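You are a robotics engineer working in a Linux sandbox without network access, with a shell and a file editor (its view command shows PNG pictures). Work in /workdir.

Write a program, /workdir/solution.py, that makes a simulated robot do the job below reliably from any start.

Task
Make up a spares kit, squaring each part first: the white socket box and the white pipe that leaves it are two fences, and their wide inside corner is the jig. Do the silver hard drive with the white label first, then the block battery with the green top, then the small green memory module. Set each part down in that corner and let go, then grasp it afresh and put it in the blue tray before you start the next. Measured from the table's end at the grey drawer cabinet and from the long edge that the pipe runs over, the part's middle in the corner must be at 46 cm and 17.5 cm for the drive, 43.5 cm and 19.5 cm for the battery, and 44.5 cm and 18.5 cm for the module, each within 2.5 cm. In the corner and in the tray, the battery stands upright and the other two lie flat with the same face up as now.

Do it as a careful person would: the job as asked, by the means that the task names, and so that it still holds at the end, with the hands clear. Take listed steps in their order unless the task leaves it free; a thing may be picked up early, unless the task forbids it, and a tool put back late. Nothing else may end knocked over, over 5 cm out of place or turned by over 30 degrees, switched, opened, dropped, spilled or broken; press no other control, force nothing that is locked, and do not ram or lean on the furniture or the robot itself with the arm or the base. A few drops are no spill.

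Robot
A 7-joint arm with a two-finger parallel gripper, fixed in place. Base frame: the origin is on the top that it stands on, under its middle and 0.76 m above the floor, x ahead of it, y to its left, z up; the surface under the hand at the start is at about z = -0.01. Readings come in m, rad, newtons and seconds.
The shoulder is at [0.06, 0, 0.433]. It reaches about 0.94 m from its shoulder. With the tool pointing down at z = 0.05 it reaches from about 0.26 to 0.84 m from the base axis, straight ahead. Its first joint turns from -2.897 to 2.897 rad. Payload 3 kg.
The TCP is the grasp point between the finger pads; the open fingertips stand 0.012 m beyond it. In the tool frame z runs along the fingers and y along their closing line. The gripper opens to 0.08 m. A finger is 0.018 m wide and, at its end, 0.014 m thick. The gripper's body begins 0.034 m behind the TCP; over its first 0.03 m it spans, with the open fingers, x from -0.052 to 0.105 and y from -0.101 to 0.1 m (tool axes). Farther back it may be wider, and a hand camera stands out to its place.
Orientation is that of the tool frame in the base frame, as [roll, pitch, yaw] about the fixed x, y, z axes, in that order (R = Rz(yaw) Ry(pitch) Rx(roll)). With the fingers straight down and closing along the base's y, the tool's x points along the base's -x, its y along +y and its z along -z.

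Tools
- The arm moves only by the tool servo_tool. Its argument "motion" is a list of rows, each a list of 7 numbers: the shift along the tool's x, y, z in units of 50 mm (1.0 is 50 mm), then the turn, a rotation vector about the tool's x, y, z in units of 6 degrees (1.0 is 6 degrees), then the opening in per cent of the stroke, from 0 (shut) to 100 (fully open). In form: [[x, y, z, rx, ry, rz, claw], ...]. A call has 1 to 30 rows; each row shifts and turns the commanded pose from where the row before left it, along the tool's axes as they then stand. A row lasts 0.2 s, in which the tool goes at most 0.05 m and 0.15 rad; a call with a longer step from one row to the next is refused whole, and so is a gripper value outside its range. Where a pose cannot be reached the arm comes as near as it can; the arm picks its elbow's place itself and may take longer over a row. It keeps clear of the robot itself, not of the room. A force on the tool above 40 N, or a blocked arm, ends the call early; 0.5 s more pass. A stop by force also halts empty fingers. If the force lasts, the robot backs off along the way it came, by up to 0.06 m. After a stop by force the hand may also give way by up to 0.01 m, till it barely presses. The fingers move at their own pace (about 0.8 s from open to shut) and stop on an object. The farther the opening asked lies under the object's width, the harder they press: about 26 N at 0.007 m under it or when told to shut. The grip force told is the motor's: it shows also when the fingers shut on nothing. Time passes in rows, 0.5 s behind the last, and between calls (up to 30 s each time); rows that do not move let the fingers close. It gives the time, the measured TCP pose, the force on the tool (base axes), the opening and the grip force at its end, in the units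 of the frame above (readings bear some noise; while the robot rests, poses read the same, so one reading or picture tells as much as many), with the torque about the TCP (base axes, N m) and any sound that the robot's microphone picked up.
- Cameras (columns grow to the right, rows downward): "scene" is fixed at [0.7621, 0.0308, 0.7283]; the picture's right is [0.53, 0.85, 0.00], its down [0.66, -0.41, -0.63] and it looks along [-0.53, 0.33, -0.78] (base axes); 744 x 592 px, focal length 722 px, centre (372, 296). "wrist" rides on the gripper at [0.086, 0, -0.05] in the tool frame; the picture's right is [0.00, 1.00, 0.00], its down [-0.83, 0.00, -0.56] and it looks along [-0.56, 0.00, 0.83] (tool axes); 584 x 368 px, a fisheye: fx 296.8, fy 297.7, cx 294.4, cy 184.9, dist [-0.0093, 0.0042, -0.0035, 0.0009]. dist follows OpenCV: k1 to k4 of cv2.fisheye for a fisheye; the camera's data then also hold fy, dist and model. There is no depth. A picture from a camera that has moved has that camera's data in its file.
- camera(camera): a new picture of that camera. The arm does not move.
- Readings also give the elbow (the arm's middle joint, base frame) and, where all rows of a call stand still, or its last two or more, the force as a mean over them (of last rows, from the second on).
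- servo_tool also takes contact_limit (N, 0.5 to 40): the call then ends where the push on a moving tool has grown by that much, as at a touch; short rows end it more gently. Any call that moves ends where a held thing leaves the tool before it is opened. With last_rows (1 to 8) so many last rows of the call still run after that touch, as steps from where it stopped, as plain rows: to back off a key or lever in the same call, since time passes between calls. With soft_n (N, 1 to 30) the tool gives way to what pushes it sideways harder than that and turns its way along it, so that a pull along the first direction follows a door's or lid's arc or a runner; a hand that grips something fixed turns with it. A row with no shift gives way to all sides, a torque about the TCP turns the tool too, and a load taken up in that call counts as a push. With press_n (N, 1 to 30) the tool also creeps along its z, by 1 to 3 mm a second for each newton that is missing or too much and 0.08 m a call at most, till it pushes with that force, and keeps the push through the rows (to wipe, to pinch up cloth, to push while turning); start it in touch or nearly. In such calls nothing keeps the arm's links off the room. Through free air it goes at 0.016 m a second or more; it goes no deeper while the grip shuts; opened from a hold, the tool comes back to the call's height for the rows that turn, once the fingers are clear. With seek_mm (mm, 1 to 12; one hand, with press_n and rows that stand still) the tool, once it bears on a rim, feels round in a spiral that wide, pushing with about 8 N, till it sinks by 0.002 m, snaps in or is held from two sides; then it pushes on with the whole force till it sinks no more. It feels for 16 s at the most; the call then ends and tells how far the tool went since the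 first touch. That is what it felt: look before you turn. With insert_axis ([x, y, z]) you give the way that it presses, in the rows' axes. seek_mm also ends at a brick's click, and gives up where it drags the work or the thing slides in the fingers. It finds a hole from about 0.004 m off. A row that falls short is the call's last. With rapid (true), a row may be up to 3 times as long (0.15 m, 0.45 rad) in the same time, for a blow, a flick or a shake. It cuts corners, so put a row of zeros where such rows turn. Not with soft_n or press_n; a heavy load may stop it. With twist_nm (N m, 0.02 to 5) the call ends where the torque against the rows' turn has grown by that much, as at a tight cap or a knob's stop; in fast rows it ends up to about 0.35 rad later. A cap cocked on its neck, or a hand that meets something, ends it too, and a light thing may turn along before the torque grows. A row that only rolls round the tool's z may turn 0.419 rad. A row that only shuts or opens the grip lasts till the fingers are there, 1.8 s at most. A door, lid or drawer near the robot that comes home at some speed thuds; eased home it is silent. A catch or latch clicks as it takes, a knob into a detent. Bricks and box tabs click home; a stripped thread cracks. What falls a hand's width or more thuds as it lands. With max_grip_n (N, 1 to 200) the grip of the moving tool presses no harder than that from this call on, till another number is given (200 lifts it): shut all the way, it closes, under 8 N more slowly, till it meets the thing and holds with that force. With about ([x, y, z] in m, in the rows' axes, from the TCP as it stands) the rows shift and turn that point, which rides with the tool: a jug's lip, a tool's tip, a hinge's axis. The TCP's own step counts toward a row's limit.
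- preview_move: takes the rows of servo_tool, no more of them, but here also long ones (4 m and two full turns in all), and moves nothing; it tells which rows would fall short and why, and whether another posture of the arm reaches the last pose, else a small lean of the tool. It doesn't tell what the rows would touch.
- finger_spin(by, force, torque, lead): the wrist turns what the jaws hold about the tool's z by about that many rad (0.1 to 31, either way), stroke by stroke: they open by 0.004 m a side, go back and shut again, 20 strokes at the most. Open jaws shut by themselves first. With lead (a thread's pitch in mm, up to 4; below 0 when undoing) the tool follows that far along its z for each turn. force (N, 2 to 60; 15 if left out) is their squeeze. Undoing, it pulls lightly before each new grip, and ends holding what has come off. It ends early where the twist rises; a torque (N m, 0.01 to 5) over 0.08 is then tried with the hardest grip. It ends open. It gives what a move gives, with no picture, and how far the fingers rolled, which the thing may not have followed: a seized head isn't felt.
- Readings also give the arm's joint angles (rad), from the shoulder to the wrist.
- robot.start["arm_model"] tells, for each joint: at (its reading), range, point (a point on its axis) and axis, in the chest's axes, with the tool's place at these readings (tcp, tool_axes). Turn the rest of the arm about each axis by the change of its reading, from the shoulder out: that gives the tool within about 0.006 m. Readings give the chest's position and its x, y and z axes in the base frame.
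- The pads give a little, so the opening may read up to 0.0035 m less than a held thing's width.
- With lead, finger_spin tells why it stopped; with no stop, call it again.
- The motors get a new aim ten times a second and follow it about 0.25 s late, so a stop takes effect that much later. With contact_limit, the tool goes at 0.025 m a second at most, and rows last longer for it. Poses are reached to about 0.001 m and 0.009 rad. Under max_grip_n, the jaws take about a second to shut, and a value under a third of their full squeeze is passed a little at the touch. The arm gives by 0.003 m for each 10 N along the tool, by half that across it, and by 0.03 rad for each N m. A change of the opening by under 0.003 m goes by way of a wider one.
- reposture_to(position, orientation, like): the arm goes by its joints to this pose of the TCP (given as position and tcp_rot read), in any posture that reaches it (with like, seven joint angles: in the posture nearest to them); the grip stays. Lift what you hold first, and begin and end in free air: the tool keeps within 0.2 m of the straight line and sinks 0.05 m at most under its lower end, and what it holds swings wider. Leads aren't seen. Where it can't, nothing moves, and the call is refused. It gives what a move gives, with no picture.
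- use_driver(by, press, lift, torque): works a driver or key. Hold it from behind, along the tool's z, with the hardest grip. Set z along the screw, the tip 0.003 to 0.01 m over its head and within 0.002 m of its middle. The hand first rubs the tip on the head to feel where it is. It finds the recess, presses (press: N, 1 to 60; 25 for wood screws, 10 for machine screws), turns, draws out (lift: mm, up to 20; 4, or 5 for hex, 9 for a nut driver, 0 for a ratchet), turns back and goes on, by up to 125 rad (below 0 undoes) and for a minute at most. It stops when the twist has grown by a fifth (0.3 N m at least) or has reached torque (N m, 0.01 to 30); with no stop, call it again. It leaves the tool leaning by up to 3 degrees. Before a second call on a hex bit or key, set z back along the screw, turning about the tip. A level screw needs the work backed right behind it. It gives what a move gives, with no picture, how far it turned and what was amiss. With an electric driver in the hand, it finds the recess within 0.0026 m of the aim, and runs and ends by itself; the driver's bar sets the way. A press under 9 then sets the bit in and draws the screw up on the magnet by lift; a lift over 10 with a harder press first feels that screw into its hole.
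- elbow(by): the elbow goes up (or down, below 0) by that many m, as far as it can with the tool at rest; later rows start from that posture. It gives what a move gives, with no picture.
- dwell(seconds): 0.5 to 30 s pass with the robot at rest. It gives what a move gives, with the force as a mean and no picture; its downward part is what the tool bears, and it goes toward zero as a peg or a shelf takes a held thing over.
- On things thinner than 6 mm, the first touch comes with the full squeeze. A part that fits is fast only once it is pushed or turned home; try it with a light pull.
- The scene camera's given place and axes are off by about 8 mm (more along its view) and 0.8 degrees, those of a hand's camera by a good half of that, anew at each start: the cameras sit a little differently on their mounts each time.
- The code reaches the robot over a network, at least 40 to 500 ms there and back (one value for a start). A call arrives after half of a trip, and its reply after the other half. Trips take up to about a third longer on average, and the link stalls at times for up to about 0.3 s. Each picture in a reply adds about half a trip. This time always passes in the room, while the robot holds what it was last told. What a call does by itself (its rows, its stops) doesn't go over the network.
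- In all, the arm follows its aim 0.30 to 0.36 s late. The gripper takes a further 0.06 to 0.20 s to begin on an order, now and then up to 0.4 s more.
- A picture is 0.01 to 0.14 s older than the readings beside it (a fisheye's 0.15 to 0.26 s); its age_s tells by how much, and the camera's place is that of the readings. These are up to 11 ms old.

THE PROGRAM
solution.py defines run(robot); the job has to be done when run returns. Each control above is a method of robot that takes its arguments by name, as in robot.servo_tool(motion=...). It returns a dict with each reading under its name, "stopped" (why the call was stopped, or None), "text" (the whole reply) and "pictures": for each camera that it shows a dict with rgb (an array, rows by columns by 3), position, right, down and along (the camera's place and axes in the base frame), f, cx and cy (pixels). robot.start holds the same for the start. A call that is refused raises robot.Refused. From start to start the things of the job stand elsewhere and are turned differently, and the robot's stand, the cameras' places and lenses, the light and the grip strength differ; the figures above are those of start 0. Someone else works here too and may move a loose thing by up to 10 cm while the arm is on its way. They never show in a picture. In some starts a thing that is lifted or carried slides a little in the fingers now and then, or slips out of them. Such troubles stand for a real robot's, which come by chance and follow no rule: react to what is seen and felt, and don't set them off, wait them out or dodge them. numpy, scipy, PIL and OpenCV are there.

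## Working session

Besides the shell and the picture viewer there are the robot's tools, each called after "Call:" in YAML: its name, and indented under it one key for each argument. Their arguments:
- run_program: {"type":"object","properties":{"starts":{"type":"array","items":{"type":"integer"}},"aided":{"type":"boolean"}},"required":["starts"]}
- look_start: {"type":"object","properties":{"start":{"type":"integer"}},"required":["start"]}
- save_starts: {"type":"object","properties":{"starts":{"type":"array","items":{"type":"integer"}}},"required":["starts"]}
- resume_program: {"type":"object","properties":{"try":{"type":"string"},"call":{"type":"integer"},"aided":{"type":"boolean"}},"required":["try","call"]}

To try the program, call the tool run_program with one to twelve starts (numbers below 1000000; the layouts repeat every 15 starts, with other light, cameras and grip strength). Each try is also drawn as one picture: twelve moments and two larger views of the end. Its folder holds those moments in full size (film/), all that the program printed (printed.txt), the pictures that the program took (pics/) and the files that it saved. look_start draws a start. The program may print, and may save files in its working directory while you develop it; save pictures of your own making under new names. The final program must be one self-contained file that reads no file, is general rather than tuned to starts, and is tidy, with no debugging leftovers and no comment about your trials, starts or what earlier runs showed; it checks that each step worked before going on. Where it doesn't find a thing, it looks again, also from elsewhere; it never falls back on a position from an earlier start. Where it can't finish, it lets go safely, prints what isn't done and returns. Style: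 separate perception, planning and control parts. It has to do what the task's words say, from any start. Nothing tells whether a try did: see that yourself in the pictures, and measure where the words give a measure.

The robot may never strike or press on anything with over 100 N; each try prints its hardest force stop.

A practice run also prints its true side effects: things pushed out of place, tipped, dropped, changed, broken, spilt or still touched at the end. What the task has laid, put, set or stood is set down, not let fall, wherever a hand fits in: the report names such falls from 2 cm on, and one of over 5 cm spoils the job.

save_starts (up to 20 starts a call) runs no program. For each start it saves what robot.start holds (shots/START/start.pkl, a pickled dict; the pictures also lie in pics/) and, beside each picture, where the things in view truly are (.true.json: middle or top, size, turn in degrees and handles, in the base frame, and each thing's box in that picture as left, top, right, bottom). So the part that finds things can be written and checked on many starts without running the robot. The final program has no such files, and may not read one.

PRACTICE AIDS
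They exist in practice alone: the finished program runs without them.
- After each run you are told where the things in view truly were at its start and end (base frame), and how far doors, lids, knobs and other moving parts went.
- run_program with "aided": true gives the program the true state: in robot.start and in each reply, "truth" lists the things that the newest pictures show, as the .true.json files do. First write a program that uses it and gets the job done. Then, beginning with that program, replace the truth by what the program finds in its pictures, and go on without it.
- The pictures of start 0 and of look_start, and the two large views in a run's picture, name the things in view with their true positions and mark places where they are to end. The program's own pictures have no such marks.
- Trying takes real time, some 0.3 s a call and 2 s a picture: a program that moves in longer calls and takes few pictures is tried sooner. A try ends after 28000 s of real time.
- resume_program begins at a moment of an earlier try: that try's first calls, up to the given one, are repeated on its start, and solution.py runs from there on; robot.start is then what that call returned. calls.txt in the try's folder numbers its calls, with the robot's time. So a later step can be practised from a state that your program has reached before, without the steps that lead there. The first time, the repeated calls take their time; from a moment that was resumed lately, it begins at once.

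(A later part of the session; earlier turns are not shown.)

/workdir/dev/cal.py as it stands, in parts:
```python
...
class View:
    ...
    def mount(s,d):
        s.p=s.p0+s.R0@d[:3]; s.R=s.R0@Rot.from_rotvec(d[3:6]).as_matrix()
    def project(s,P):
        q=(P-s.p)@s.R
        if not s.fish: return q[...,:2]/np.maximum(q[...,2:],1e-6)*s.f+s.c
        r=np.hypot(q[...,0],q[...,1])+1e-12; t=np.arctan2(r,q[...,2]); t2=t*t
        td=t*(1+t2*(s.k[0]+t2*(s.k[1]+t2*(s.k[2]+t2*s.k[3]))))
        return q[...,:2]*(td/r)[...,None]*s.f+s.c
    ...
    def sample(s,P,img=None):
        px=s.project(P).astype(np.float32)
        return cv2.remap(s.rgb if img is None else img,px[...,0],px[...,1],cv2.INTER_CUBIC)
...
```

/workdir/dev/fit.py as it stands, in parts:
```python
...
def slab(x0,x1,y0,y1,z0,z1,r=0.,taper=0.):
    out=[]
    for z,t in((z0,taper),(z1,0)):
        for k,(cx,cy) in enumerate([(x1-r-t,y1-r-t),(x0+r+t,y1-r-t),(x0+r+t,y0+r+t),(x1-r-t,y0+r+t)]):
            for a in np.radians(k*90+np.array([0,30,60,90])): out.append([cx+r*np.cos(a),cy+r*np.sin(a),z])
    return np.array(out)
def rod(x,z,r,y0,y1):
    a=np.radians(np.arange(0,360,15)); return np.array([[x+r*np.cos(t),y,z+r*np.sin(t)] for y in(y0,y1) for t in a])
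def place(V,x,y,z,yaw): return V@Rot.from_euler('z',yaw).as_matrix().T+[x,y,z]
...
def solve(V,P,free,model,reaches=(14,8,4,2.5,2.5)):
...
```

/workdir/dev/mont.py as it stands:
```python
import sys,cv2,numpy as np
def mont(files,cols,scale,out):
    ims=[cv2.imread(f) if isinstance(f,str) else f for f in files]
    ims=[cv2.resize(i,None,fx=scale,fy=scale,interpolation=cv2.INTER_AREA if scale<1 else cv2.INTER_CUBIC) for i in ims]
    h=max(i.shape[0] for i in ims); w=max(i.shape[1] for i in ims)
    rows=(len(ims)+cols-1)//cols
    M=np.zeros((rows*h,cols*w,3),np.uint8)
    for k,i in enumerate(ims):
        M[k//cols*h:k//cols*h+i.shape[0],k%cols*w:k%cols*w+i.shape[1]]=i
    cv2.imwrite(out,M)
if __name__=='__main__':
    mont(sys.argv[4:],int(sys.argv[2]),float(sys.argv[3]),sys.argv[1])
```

Call:
run_program:
  starts: [1,2,3,4,5,6]
  aided: true

```text
start 1: the program ran to its end; ended at 217 s after 169 calls; force stops 0; side effects: none; picture: runs/005_start1/film.png
truly, at the start (base frame, m): spare hard drive middle [0.373, 0.394, -0.006], turned -127.0 degrees; orange work table top [0.751, 0.907, -0.01], turned -135.0 degrees; blue parts tray top [0.27, 0.479, -0.007], turned -132.0 degrees; block battery middle [0.388, 0.234, 0.014], turned -3.0 degrees; spare memory module middle [0.298, 0.281, -0.008], turned -147.0 degrees; blue parts tray middle [0.27, 0.479, -0.001], turned -132.0 degrees; socket box switch middle [0.517, 0.41, 0.035], turned to 12.0 degrees (shut -12.0, open 12.0); dusting brush middle [0.146, 0.321, -0.006], turned -51.0 degrees; block battery middle [0.362, 0.175, 0.014], turned -150.0 degrees; flux cleaner bottle middle [0.41, 0.071, 0.102], turned 115.0 degrees; flux cleaner bottle trigger middle [0.423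, 0.043, 0.17], turned to -0.0 degrees (shut 0.0, open 20.0); insulating tape middle [0.509, 0.17, 0.0], turned -135.0 degrees; foam wiping pad middle [0.576, 0.237, 0.002]; hair dryer plug middle [0.665, 0.559, 0.039], turned -135.0 degrees
truly, at the end (base frame, m): spare hard drive middle [0.279, 0.488, -0.002], turned -42.0 degrees; blue parts tray top [0.27, 0.48, -0.007], turned -132.0 degrees; block battery middle [0.32, 0.534, 0.018], turned -132.0 degrees; spare memory module middle [0.234, 0.43, -0.004], turned -132.0 degrees; blue parts tray middle [0.27, 0.48, -0.001], turned -132.0 degrees; dusting brush middle [0.146, 0.321, -0.006], turned -51.0 degrees; socket box switch middle [0.517, 0.41, 0.035], turned to 11.7 degrees (shut -12.0, open 12.0); block battery middle [0.362, 0.175, 0.014], turned -150.0 degrees; flux cleaner bottle middle [0.41, 0.071, 0.102], turned 115.0 degrees; flux cleaner bottle trigger middle [0.423, 0.043, 0.17], turned to -0.0 degrees (shut 0.0, open 20.0)
truly, parts that move: socket box switch turns from -12 (shut) to 12 (open) degrees: 12 at the start, 11.7 to 12 on the way, 11.7 at the end; flux cleaner bottle trigger turns from 0 (shut) to 20 (open) degrees: -0 at the start, -0 to -0 on the way, -0 at the end
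corner spare hard drive [ 2. -1.  4.] 0 0
tray spare hard drive [1. 0. 5.] 0 0
corner block battery [ 0.  1. 24.] 0 0
block battery   lifted t125.3 inhand [-2. -0. 29.] tilt 0 gap 0.0159
tray block battery [ 2.  1. 25.] 0 0
corner spare memory module [0. 2. 2.] 0 0
t183.1 JUMP dt 1.6 dq 0.76 [0.2299 0.4344 0.0736] err [191.2  16.   -5. ] gap 0.0 qerr[-0.35  0.17  0.04 -0.39 -0.08  0.22 -0.22] the held thing left the tool; the commanded pose is now the measured one
time: 183.1
position: [0.4211, 0.4504, 0.0686]
tcp_rot: [-3.138, 0.0, -0.763]
wrist_force: [0.2, 0.5, -0.1]
wrist_torque: [-0.14, 0.01, 0.06]
finger_gap: 0.0
grasp_force: 30.9
joint angles: [0.845, 0.757, 0.04, 2.026, -0.08, 0.354, -1.429]
elbow: [0.2397, 0.211, 0.6049]
chest position: [-0.0005, 0.0001, 0.4329]
chest axes: [[1.0, 0.0015, -0.0001], [-0.0015, 1.0, 0.0], [0.0001, 0.0, 1.0]]
stopped: the held thing left the tool; the commanded pose is now the measured one
spare memory module   carried t183.1 inhand [ 19. -27.  57.] tilt 38 gap 0.0
LOST spare memory module {'name': 'spare memory module', 'centre': [0.454, 0.457, 0.012], 'size': [0.03, 0.068, 0.003], 'yaw': -135.0, 'tilt': 38, 'foot_top_z': [-0.01, 0.035]}
spare memory module   lifted t200.8 inhand [-0.  1. -9.] tilt 39 gap 0.0293
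spare memory module   carried t204.1 inhand [ -0.  -1. -10.] tilt 39 gap 0.0293
spare memory module   lowered t206.8 inhand [-0.  1. -9.] tilt 38 gap 0.0293
tray spare memory module [ 4. -4.  3.] 0 0

start 2: the program ran to its end; ended at 279 s after 154 calls; force stops 0; side effects: spare memory module was let fall 4 cm into its place; picture: runs/005_start2/film.png
truly, at the start (base frame, m): spare hard drive middle [0.278, 0.377, 0.004], turned 8.0 degrees; blue parts tray top [0.27, 0.189, 0.003], turned 3.0 degrees; block battery middle [0.37, 0.496, 0.024], turned 0.0 degrees; spare memory module middle [0.495, 0.402, 0.002], turned -12.0 degrees; dusting brush middle [0.469, 0.213, 0.004], turned 84.0 degrees; block battery middle [0.42, 0.469, 0.024], turned -15.0 degrees; blue parts tray middle [0.27, 0.189, 0.009], turned 3.0 degrees; flux cleaner bottle middle [0.46, 0.64, 0.112], turned -110.0 degrees
truly, at the end (base frame, m): spare hard drive middle [0.281, 0.191, 0.008], turned -87.0 degrees; blue parts tray top [0.27, 0.189, 0.003], turned 3.0 degrees; block battery middle [0.343, 0.192, 0.028], turned -177.0 degrees; spare memory module middle [0.197, 0.232, 0.015], turned -155.0 degrees; blue parts tray middle [0.27, 0.189, 0.009], turned 3.0 degrees; dusting brush middle [0.469, 0.213, 0.004], turned 84.0 degrees; socket box switch middle [0.145, 0.476, 0.045], turned to 12.0 degrees (shut -12.0, open 12.0); hair dryer cord middle [-0.108, 0.226, 0.006]; block battery middle [0.42, 0.469, 0.024], turned -15.0 degrees; hair dryer plug middle [-0.065, 0.475, 0.049], turned 0.0 degrees
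truly, parts that move: socket box switch turns from -12 (shut) to 12 (open) degrees: 12 at the start, 12 to 12 on the way, 12 at the end; flux cleaner bottle trigger turns from 0 (shut) to 20 (open) degrees: -0 at the start, -0 to -0 on the way, -0 at the end
corner spare hard drive [-1.  0.  4.] 0 0
tray spare hard drive [-1.  1.  5.] 0 0
corner block battery [-0.  0. 24.] 0 0
tray block battery [ 1. -1. 25.] 0 0
corner spare memory module [-0.  1.  2.] 0 0
REFUSED [0.1039 0.5648 0.0825] [0.21008223 0.18585984 0.06589963] [ 0.89  0.57  0.    3.01  0.   -0.44 -0.73] it found no way there; nothing moved
tray spare memory module [-13.  46.  12.] 22 14

start 3: the program ran to its end; ended at 264 s after 169 calls; force stops 0; side effects: green battery tipped; picture: runs/005_start3/film.png
truly, at the start (base frame, m): spare hard drive middle [0.442, 0.31, 0.004], turned 8.0 degrees; blue parts tray top [0.399, 0.12, 0.003], turned 3.0 degrees; block battery middle [0.5, 0.38, 0.024], turned -139.0 degrees; spare memory module middle [0.603, 0.314, 0.002], turned -12.0 degrees; blue parts tray middle [0.399, 0.12, 0.009], turned 3.0 degrees; dusting brush middle [0.598, 0.144, 0.004], turned 84.0 degrees; block battery middle [0.549, 0.4, 0.024], turned -15.0 degrees; socket box switch middle [0.245, 0.376, 0.045], turned to 12.0 degrees (shut -12.0, open 12.0)
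truly, at the end (base frame, m): spare hard drive middle [0.41, 0.121, 0.008], turned -87.0 degrees; blue parts tray top [0.399, 0.12, 0.003], turned 3.0 degrees; block battery middle [0.47, 0.126, 0.017], turned -174.0 degrees; spare memory module middle [0.34, 0.118, 0.006], turned -177.0 degrees; blue parts tray middle [0.399, 0.12, 0.009], turned 3.0 degrees; socket box switch middle [0.245, 0.376, 0.045], turned to 12.0 degrees (shut -12.0, open 12.0); dusting brush middle [0.598, 0.144, 0.004], turned 84.0 degrees; block battery middle [0.549, 0.4, 0.024], turned -15.0 degrees; hair dryer cord middle [-0.008, 0.126, 0.006]; hair dryer plug middle [0.035, 0.375, 0.049], turned 0.0 degrees
truly, parts that move: socket box switch turns from -12 (shut) to 12 (open) degrees: 12 at the start, 12 to 12 on the way, 12 at the end; flux cleaner bottle trigger turns from 0 (shut) to 20 (open) degrees: -0 at the start, -0 to -0 on the way, -0 at the end; top spares cabinet drawer slides from 0 (shut) to 355 (open) mm: 0 at the start, 0 to 0 on the way, 0 at the end
corner spare hard drive [ 0. -0.  4.] 0 0
tray spare hard drive [-1.  0.  5.] 1 0
t121.8 JUMP dt 2.3 dq 0.57 [0.215  0.446  0.1019] err [ 4.1  0.6 -0.1] gap 0.0 qerr[ 0.    0.   -0.01 -0.    0.01 -0.   -0.  ] the held thing left the tool; the commanded pose is now the measured one
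time: 121.8
position: [0.2191, 0.4466, 0.1018]
tcp_rot: [3.14, -0.003, 1.555]
wrist_force: [-0.9, 0.6, 0.7]
wrist_torque: [-0.03, 0.0, 0.03]
finger_gap: 0.0
grasp_force: 23.5
joint angles: [1.237, 0.513, -0.007, 2.426, 0.014, 0.201, -3.478]
elbow: [0.134, 0.2096, 0.6679]
chest position: [-0.0002, 0.0002, 0.4329]
chest axes: [[1.0, 0.0001, 0.0], [-0.0001, 1.0, 0.0], [0.0, 0.0, 1.0]]
stopped: the held thing left the tool; the commanded pose is now the measured one
block battery   carried t121.8 inhand [-66. 215.  89.] tilt 90 gap 0.0
LOST block battery {'name': 'block battery', 'centre': [0.433, 0.377, 0.013], 'size': [0.026, 0.017, 0.048], 'yaw': 47.0, 'tilt': 90, 'foot_top_z': [0.0, 0.026]}
block battery   lifted t141.6 inhand [-1. -0. 18.] tilt 90 gap 0.0162
block battery   carried t145.4 inhand [-1. -0. 19.] tilt 90 gap 0.0162
block battery   lowered t149.0 inhand [-4.  1. 14.] tilt 45 gap 0.017
corner block battery [ 0.  3. 27.] 0 43
block battery   lifted t167.7 inhand [2. 0. 5.] tilt 44 gap 0.0169
block battery   carried t175.6 inhand [ 1. -0.  4.] tilt 44 gap 0.0169
block battery   lowered t179.1 inhand [ 2. -0.  4.] tilt 43 gap 0.0169
tray block battery [-1.  2. 14.] 3 90
corner spare memory module [0. 0. 2.] 0 0
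tray spare memory module [1. 1. 3.] 0 0

start 4: the program crashed; ended at 7 s after 4 calls; force stops 0; side effects: none; picture: runs/005_start4/film.png
truly, at the start (base frame, m): spare hard drive middle [0.358, 0.438, -0.006], turned -127.0 degrees; orange work table top [0.751, 0.978, -0.01], turned -135.0 degrees; blue parts tray top [0.221, 0.599, -0.007], turned -132.0 degrees; block battery middle [0.39, 0.368, 0.014], turned -121.0 degrees; spare memory module middle [0.237, 0.322, -0.008], turned -147.0 degrees; flux cleaner bottle trigger middle [0.423, 0.114, 0.17], turned to -0.0 degrees (shut 0.0, open 20.0); flux cleaner bottle middle [0.41, 0.142, 0.102], turned 115.0 degrees; insulating tape middle [0.509, 0.241, 0.0], turned -135.0 degrees; foam wiping pad middle [0.576, 0.308, 0.002]; block battery middle [0.313, 0.295, 0.014], turned -150.0 degrees
truly, at the end (base frame, m): spare hard drive middle [0.358, 0.438, -0.006], turned -127.0 degrees; orange work table top [0.751, 0.978, -0.01], turned -135.0 degrees; blue parts tray top [0.221, 0.599, -0.007], turned -132.0 degrees; block battery middle [0.39, 0.368, 0.014], turned -121.0 degrees; spare memory module middle [0.237, 0.322, -0.008], turned -147.0 degrees; flux cleaner bottle trigger middle [0.423, 0.114, 0.17], turned to -0.0 degrees (shut 0.0, open 20.0); block battery middle [0.313, 0.295, 0.014], turned -150.0 degrees; flux cleaner bottle middle [0.41, 0.142, 0.102], turned 115.0 degrees; dusting brush middle [0.097, 0.441, -0.006], turned -51.0 degrees
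truly, parts that move: flux cleaner bottle trigger turns from 0 (shut) to 20 (open) degrees: -0 at the start, -0 to -0 on the way, -0 at the end
Traceback (most recent call last):
  File "solution.py", line 46, in run
    try: job(robot,a,out)
         ~~~^^^^^^^^^^^^^
  File "solution.py", line 69, in job
    O=np.array(K['socket box switch']['centre'])-.405*U-.265*V-.045*Z
               ~^^^^^^^^^^^^^^^^^^^^^
KeyError: 'socket box switch'

start 5: the program crashed; ended at 5 s after 4 calls; force stops 0; side effects: none; picture: runs/005_start5/film.png
truly, at the start (base frame, m): spare hard drive middle [0.404, 0.482, -0.006], turned -126.0 degrees; blue parts tray top [0.267, 0.593, -0.007], turned -132.0 degrees; block battery middle [0.438, 0.344, 0.014], turned -74.0 degrees; spare memory module middle [0.276, 0.335, -0.008], turned -147.0 degrees; dusting brush middle [0.143, 0.435, -0.006], turned -51.0 degrees; blue parts tray middle [0.267, 0.593, -0.001], turned -132.0 degrees
truly, at the end (base frame, m): spare hard drive middle [0.404, 0.482, -0.006], turned -126.0 degrees; blue parts tray top [0.267, 0.593, -0.007], turned -132.0 degrees; block battery middle [0.438, 0.344, 0.014], turned -74.0 degrees; spare memory module middle [0.276, 0.335, -0.008], turned -147.0 degrees; dusting brush middle [0.143, 0.435, -0.006], turned -51.0 degrees; flux cleaner bottle trigger middle [0.423, 0.114, 0.17], turned to -0.0 degrees (shut 0.0, open 20.0); block battery middle [0.359, 0.289, 0.014], turned -150.0 degrees; flux cleaner bottle middle [0.41, 0.142, 0.102], turned 115.0 degrees
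truly, parts that move: flux cleaner bottle trigger turns from 0 (shut) to 20 (open) degrees: -0 at the start, -0 to -0 on the way, -0 at the end
Traceback (most recent call last):
  File "solution.py", line 46, in run
    try: job(robot,a,out)
         ~~~^^^^^^^^^^^^^
  File "solution.py", line 69, in job
    O=np.array(K['socket box switch']['centre'])-.405*U-.265*V-.045*Z
               ~^^^^^^^^^^^^^^^^^^^^^
KeyError: 'socket box switch'

start 6: the program ran to its end; ended at 198 s after 151 calls; force stops 0; side effects: none; picture: runs/005_start6/film.png
truly, at the start (base frame, m): spare hard drive middle [0.384, 0.305, -0.006], turned -127.0 degrees; orange work table top [0.751, 0.907, -0.01], turned -135.0 degrees; blue parts tray top [0.206, 0.461, -0.007], turned -132.0 degrees; block battery middle [0.328, 0.221, 0.014], turned -15.0 degrees; spare memory module middle [0.231, 0.292, -0.008], turned -147.0 degrees; blue parts tray middle [0.206, 0.461, -0.001], turned -132.0 degrees; dusting brush middle [0.082, 0.303, -0.006], turned -51.0 degrees; block battery middle [0.298, 0.157, 0.014], turned -150.0 degrees; socket box switch middle [0.517, 0.41, 0.035], turned to 12.0 degrees (shut -12.0, open 12.0); flux cleaner bottle middle [0.41, 0.071, 0.102], turned 115.0 degrees; flux cleaner bottle trigger middle [0.423, 0.043, 0.17], turned to -0.0 degrees (shut 0.0, open 20.0); insulating tape middle [0.509, 0.17, 0.0], turned -135.0 degrees; foam wiping pad middle [0.576, 0.237, 0.002]
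truly, at the end (base frame, m): spare hard drive middle [0.217, 0.471, -0.002], turned -42.0 degrees; blue parts tray top [0.207, 0.462, -0.007], turned -132.0 degrees; block battery middle [0.254, 0.513, 0.018], turned -132.0 degrees; spare memory module middle [0.167, 0.418, -0.004], turned -132.0 degrees; blue parts tray middle [0.207, 0.462, -0.001], turned -132.0 degrees; dusting brush middle [0.082, 0.303, -0.006], turned -51.0 degrees; block battery middle [0.298, 0.157, 0.014], turned -150.0 degrees; socket box switch middle [0.517, 0.41, 0.035], turned to 12.0 degrees (shut -12.0, open 12.0); flux cleaner bottle middle [0.41, 0.071, 0.102], turned 115.0 degrees
truly, parts that move: socket box switch turns from -12 (shut) to 12 (open) degrees: 12 at the start, 12 to 12 on the way, 12 at the end; flux cleaner bottle trigger turns from 0 (shut) to 20 (open) degrees: -0 at the start, -0 to -0 on the way, -0 at the end
corner spare hard drive [-0.  1.  4.] 0 0
tray spare hard drive [2. 0. 4.] 0 0
corner block battery [ 0.  0. 24.] 0 0
tray block battery [-1. -3. 25.] 0 0
corner spare memory module [ 1. -2.  2.] 0 0
tray spare memory module [1. 2. 3.] 0 0
```

```bash
cd /workdir
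grep JUMP runs/005_start6/log.txt | cut -c1-150; grep inhand runs/005_start{1,3}/log.txt | cut -c16- | awk '{$1="";print}' | paste - - - | cut -c1-200
cat > dev/crops.py <<'E'
from cal import *
from mont import mont
import sys
ims=[]
for r in ['004_start8','005_start1','005_start2','005_start3']:
    D=pickle.load(open(f'runs/{r}/views.pkl','rb'))['views']; row=[]
    for d in D:
        if d['cam']!='wrist': continue
        v=View(d['pic'])
        want=[n for n in('block battery','spare memory module') if n in d['tag']]
        c=[t for t in d['truth'] if t['name'] in want]
        if c:
            t=min(c,key=lambda t:np.linalg.norm(t['centre'][:2]-d['p'][:2])); px=v.project(np.array(t['centre']))
            row.append(cv2.getRectSubPix(v.rgb,(150,150),tuple(px))[:,:,::-1])
    ims+=(row+[row[0]*0]*12)[:12]
mont(ims,8,1.4,'dev/m1.png')
E
python3 dev/crops.py
```

```text
t7.7 JUMP dt 3.1 dq 1.47 [0.3464 0.3863 0.3   ] err [ 0.1 -0.3 -0.5] gap 0.0798 qerr[ 0.  0. -0. -0.  0.  0. -0.] None
t11.6 JUMP dt 2.9 dq 1.23 [0.3434 0.3111 0.3   ] err [0.2 0.1 0. ] gap 0.0798 qerr[-0.   -0.    0.    0.    0.01 -0.   -0.01] None
t15.4 JUMP dt 2.7 dq 1.29 [0.4102 0.2766 0.3   ] err [ 0.3 -0.1 -0.5] gap 0.0798 qerr[ 0.05  0.   -0.06  0.   -0.01 -0.    0.01] None
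t18.9 JUMP dt 2.5 dq 1.14 [0.4697 0.3227 0.3   ] err [-0.5  0.  -0.4] gap 0.0798 qerr[ 0.03  0.   -0.04 -0.    0.01  0.   -0.01] None
t22.4 JUMP dt 2.4 dq 1.00 [0.4532 0.396  0.3   ] err [ 0.2 -0.3  0.1] gap 0.0798 qerr[-0.05 -0.    0.05  0.   -0.01  0.    0.01] None
t26.3 JUMP dt 2.9 dq 1.38 [0.6372 0.3959 0.27  ] err [ 0.1 -0.8 -0.5] gap 0.0798 qerr[-0.02 -0.    0.02  0.   -0.01 -0.    0.01] None
t32.4 JUMP dt 3.0 dq 1.57 [0.384  0.305  0.1891] err [0.1 0.1 0.1] gap 0.0798 qerr[-0.01 -0.    0.01  0.    0.   -0.   -0.  ] None
t48.6 JUMP dt 3.1 dq 1.63 [0.6294 0.3754 0.0727] err [ 0.1 -0.2  0. ] gap 0.0692 qerr[-0.03  0.    0.03  0.   -0.04 -0.    0.02] None
t74.3 JUMP dt 2.9 dq 0.75 [0.214  0.4699 0.0731] err [0.7 0.3 0.3] gap 0.0689 qerr[-0.03  0.    0.02 -0.   -0.05  0.01  0.04] None
t89.7 JUMP dt 2.4 dq 1.08 [0.328  0.221  0.1901] err [-0.2 -0.1  0.3] gap 0.0783 qerr[-0.03 -0.    0.03 -0.    0.    0.    0.  ] None
t105.1 JUMP dt 2.6 dq 1.05 [0.5877 0.3817 0.0934] err [ 0.1 -0.  -0.2] gap 0.0168 qerr[-0.02  0.    0.02 -0.   -0.03 -0.    0.02] None
t130.4 JUMP dt 3.7 dq 2.06 [0.2542 0.5145 0.0907] err [-0.5  0.1 -0.2] gap 0.0168 qerr[-0.    0.    0.   -0.   -0.01  0.    0.01] None
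t145.4 JUMP dt 2.8 dq 1.49 [0.231  0.292  0.1893] err [-0.2 -0.1 -0.2] gap 0.08 qerr[-0.06  0.    0.07  0.    0.01 -0.   -0.01] None
t161.2 JUMP dt 2.7 dq 1.13 [0.6075 0.3761 0.0719] err [ 0.5  0.2 -0.1] gap 0.0287 qerr[-0.03  0.    0.03 -0.   -0.04 -0.    0.03] None
t185.8 JUMP dt 2.3 dq 0.88 [0.1659 0.4164 0.0723] err [-0.9 -0.1  0. ] gap 0.029 qerr[-0.02 -0.    0.01 -0.   -0.06  0.    0.05] None
 lifted t45.1 inhand [ 1. -0. 9.] tilt 0 gap 0.0689	 carried t49.7 inhand [1. 1. 9.] tilt 0 gap 0.0689	 lowered t52.4 inhand [1. 0. 9.] tilt 0 gap 0.0689
 lifted t71.6 inhand [1. 0. 9.] tilt 0 gap 0.0689	 carried t75.0 inhand [ 1. -0. 9.] tilt 0 gap 0.0689	 lowered t77.7 inhand [ 1. -0. 9.] tilt 0 gap 0.0689
 lifted t101.6 inhand [-0. -0. 8.] tilt 1 gap 0.0167	 carried t105.4 inhand [0. 0. 8.] tilt 0 gap 0.0167	 lowered t108.1 inhand [0. 0. 8.] tilt 0 gap 0.0167
 lifted t125.3 inhand [-2. -0. 29.] tilt 0 gap 0.0159	 carried t130.3 inhand [-1. -0. 28.] tilt 1 gap 0.0159	 lowered t133.0 inhand [-1. -0. 28.] tilt 0 gap 0.0159
 lifted t155.9 inhand [ 0. 0. 10.] tilt 1 gap 0.0288	 carried t159.9 inhand [-1. 0. 11.] tilt 0 gap 0.0288	 lowered t162.6 inhand [-1. 0. 12.] tilt 1 gap 0.0288
 lifted t180.1 inhand [-1. -0. 11.] tilt 0 gap 0.0288	 carried t183.1 inhand [ 19. -27. 57.] tilt 38 gap 0.0	 lifted t200.8 inhand [-0. 1. -9.] tilt 39 gap 0.0293
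 carried t204.1 inhand [ -0. -1. -10.] tilt 39 gap 0.0293	 lowered t206.8 inhand [-0. 1. -9.] tilt 38 gap 0.0293	 lifted t49.7 inhand [1. 0. 9.] tilt 0 gap 0.0693
 carried t54.0 inhand [1. 0. 9.] tilt 0 gap 0.0693	 lowered t57.5 inhand [ 1. -0. 9.] tilt 0 gap 0.0693	 lifted t79.3 inhand [-0. 0. 8.] tilt 0 gap 0.0693
 carried t85.2 inhand [-1. -0. 9.] tilt 0 gap 0.0693	 lowered t88.6 inhand [-0. 0. 8.] tilt 0 gap 0.0693	 lifted t117.6 inhand [0. 0. 9.] tilt 0 gap 0.0166
 carried t121.8 inhand [-66. 215. 89.] tilt 90 gap 0.0	 lifted t141.6 inhand [-1. -0. 18.] tilt 90 gap 0.0162	 carried t145.4 inhand [-1. -0. 19.] tilt 90 gap 0.0162
 lowered t149.0 inhand [-4. 1. 14.] tilt 45 gap 0.017	 lifted t167.7 inhand [2. 0. 5.] tilt 44 gap 0.0169	 carried t175.6 inhand [ 1. -0. 4.] tilt 44 gap 0.0169
 lowered t179.1 inhand [ 2. -0. 4.] tilt 43 gap 0.0169	 lifted t207.8 inhand [ 0. -1. 11.] tilt 0 gap 0.029	 carried t218.0 inhand [-0. 0. 12.] tilt 0 gap 0.029
 lowered t221.6 inhand [ 0. 0. 12.] tilt 0 gap 0.029	 lifted t242.3 inhand [-0. -0. 11.] tilt 1 gap 0.0292	 carried t248.0 inhand [-0. -0. 12.] tilt 0 gap 0.0292
 lowered t251.5 inhand [-0. -1. 13.] tilt 0 gap 0.0292		
```

View /workdir/dev/m1.png

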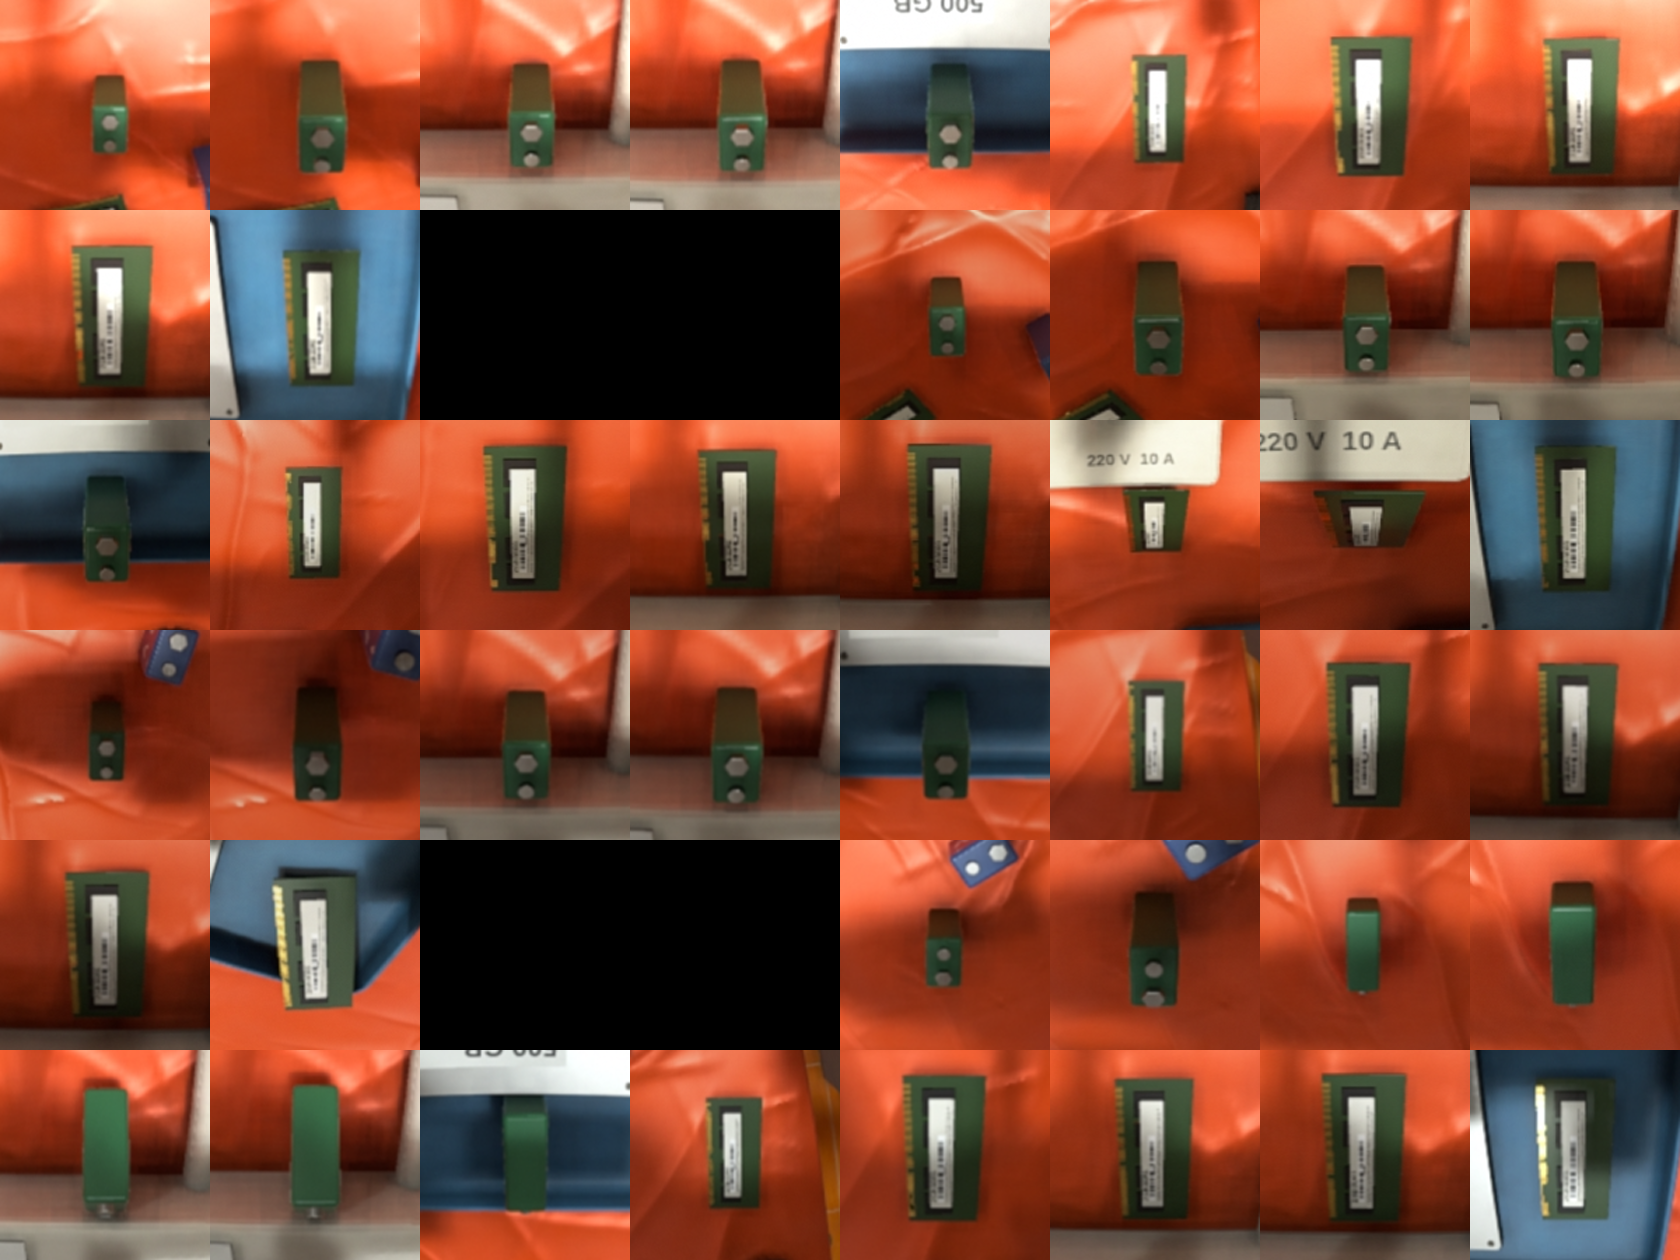

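```bash
cd /workdir
cat > dev/meas.py <<'E'
from fit import *
ims=[]
g=np.arange(-.35,.35,.002); G=np.stack([*np.meshgrid(g,-g),np.full((len(g),len(g)),.1)],-1)
for s in (1,11,12,3):
    v=View(pickle.load(open(f'shots/{s}/start.pkl','rb'))['pictures']['scene']); o=(255*(v.sample(G)/255.)**.6).astype(np.uint8)[:,:,::-1].copy()
    for k in range(25,350,50): o[k,::3]=(0,255,0); o[::3,k]=(0,255,0)
    ims.append(o)
for run in ('005_start1','005_start6','004_start8'):
    D=[d for d in pickle.load(open(f'runs/{run}/views.pkl','rb'))['views'] if d['cam']=='wrist']
    tr={}
    for d in D[:7]:
        for t in d['truth']:
            if 'centre' in t and not(t['name']=='block battery' and t['yaw'] in(-150,165)): tr[t['name']]=t
    i=[k for k,d in enumerate(D) if d['tag']=='high block battery'][0]
    V=[View(d['pic']) for d in D[1:10]+D[i:i+2]]; r=np.radians; th=r(tr['insulating tape']['yaw']+180)
    P={'m%d'%i:0 for i in range(6)}; P.update(bias=0,bl=.013,bw=.0085,bh=.045,ml=.034,mw=.015,mh=.002)
    for k,n in dict(t='blue parts tray',b='block battery',m='spare memory module',s='socket box switch').items(): P[k+'x'],P[k+'y']=tr[n]['centre'][:2]; P[k+'a']=r(tr[n].get('yaw',np.degrees(th)))
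    P0=dict(P)
    def model(P):
        T=lambda W,k:place(W,P[k+'x'],P[k+'y'],-.01,P[k+'a'])
        return [(T(slab(-P['bl'],P['bl'],-P['bw'],P['bw'],0,P['bh'],.002),'b'),'green'),(T(slab(-P['mw'],P['mw'],-P['ml'],P['ml'],P['mh']-.001,P['mh']),'m'),'green'),
        (T(slab(-.1,.1,-.07,.07,0,.018,.012,.0015),'t'),'blue'),(T(slab(-.04,.26,-.05,.05,0,.0395,.005),'s'),'grey'),(T(rod(-.015,.009,.008,-.24,-.07),'s'),'grey')]
    P,E=solve(V,P,list(P),model,(14,6,2.5)); 
    if run=='005_start1':
        d=np.array([P['m%d'%i] for i in range(6)])
        def ortho(v,x,y,a,z,half):
            g=np.linspace(-half,half,350); o=v.sample(place(np.stack([*np.meshgrid(g,-g),np.full((350,350),z)],-1),x,y,-.01,a))[:,:,::-1].copy()
            for k in np.arange(-.2,.2,.01):
                k=int(round((k+half)/2/half*349))
                if 0<=k<350: o[k,::5]=(255,255,0); o[::5,k]=(255,255,0)
            return o
        ims.append(ortho(V[-1],P['bx'],P['by'],P['ba'],.047,.025))
        v=View([x for x in D if x['tag']=='low spare memory module'][0]['pic']); v.mount(d); ims.append(ortho(v,P['mx'],P['my'],P['ma'],.002,.04))
        v=View([x for x in D if x['tag']=='end'][0]['pic']); v.mount(d); ims.append(ortho(v,P['tx'],P['ty'],P['ta'],.003,.11));ims.append(ortho(V[6],P['sx'],P['sy'],P['sa'],.045,.07))
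mont(ims,4,1.2,'dev/m1.png')
E
python3 dev/meas.py | grep m0
```

```text
{'m0': -2.9, 'm1': -1.8, 'm2': -0.6, 'm3': -3.5, 'm4': 8.6, 'm5': 4.6, 'bias': -0.3, 'bl': 12.5, 'bw': 8.5, 'bh': 44.9, 'ml': 33.7, 'mw': 15.1, 'mh': 2.3, 'tx': 270.2, 'ty': 478.0, 'ta': -2299.9, 'bx': 389.3, 'by': 234.1, 'ba': -37.0, 'mx': 299.5, 'my': 280.6, 'ma': -2556.7, 'sx': 516.7, 'sy': 409.8, 'sa': 790.6}
{'m0': 1.0, 'm1': 2.3, 'm2': -7.3, 'm3': -3.3, 'm4': -12.5, 'm5': 5.0, 'bias': -0.3, 'bl': 12.9, 'bw': 8.5, 'bh': 43.6, 'ml': 34.0, 'mw': 15.1, 'mh': 1.9, 'tx': 206.7, 'ty': 461.6, 'ta': -2305.7, 'bx': 327.6, 'by': 221.1, 'ba': -262.0, 'mx': 231.3, 'my': 292.8, 'ma': -2563.9, 'sx': 516.5, 'sy': 410.5, 'sa': 783.0}
{'m0': -2.1, 'm1': -5.4, 'm2': -4.8, 'm3': -8.3, 'm4': -2.6, 'm5': 0.8, 'bias': -0.5, 'bl': 12.7, 'bw': 8.5, 'bh': 43.8, 'ml': 33.8, 'mw': 14.9, 'mh': 1.6, 'tx': 469.9, 'ty': 229.5, 'ta': -3086.4, 'bx': 390.0, 'by': -16.0, 'ba': -485.2, 'mx': 317.0, 'my': 44.6, 'ma': 2936.1, 'sx': 655.1, 'sy': -24.8, 'sa': 6285.6}
```

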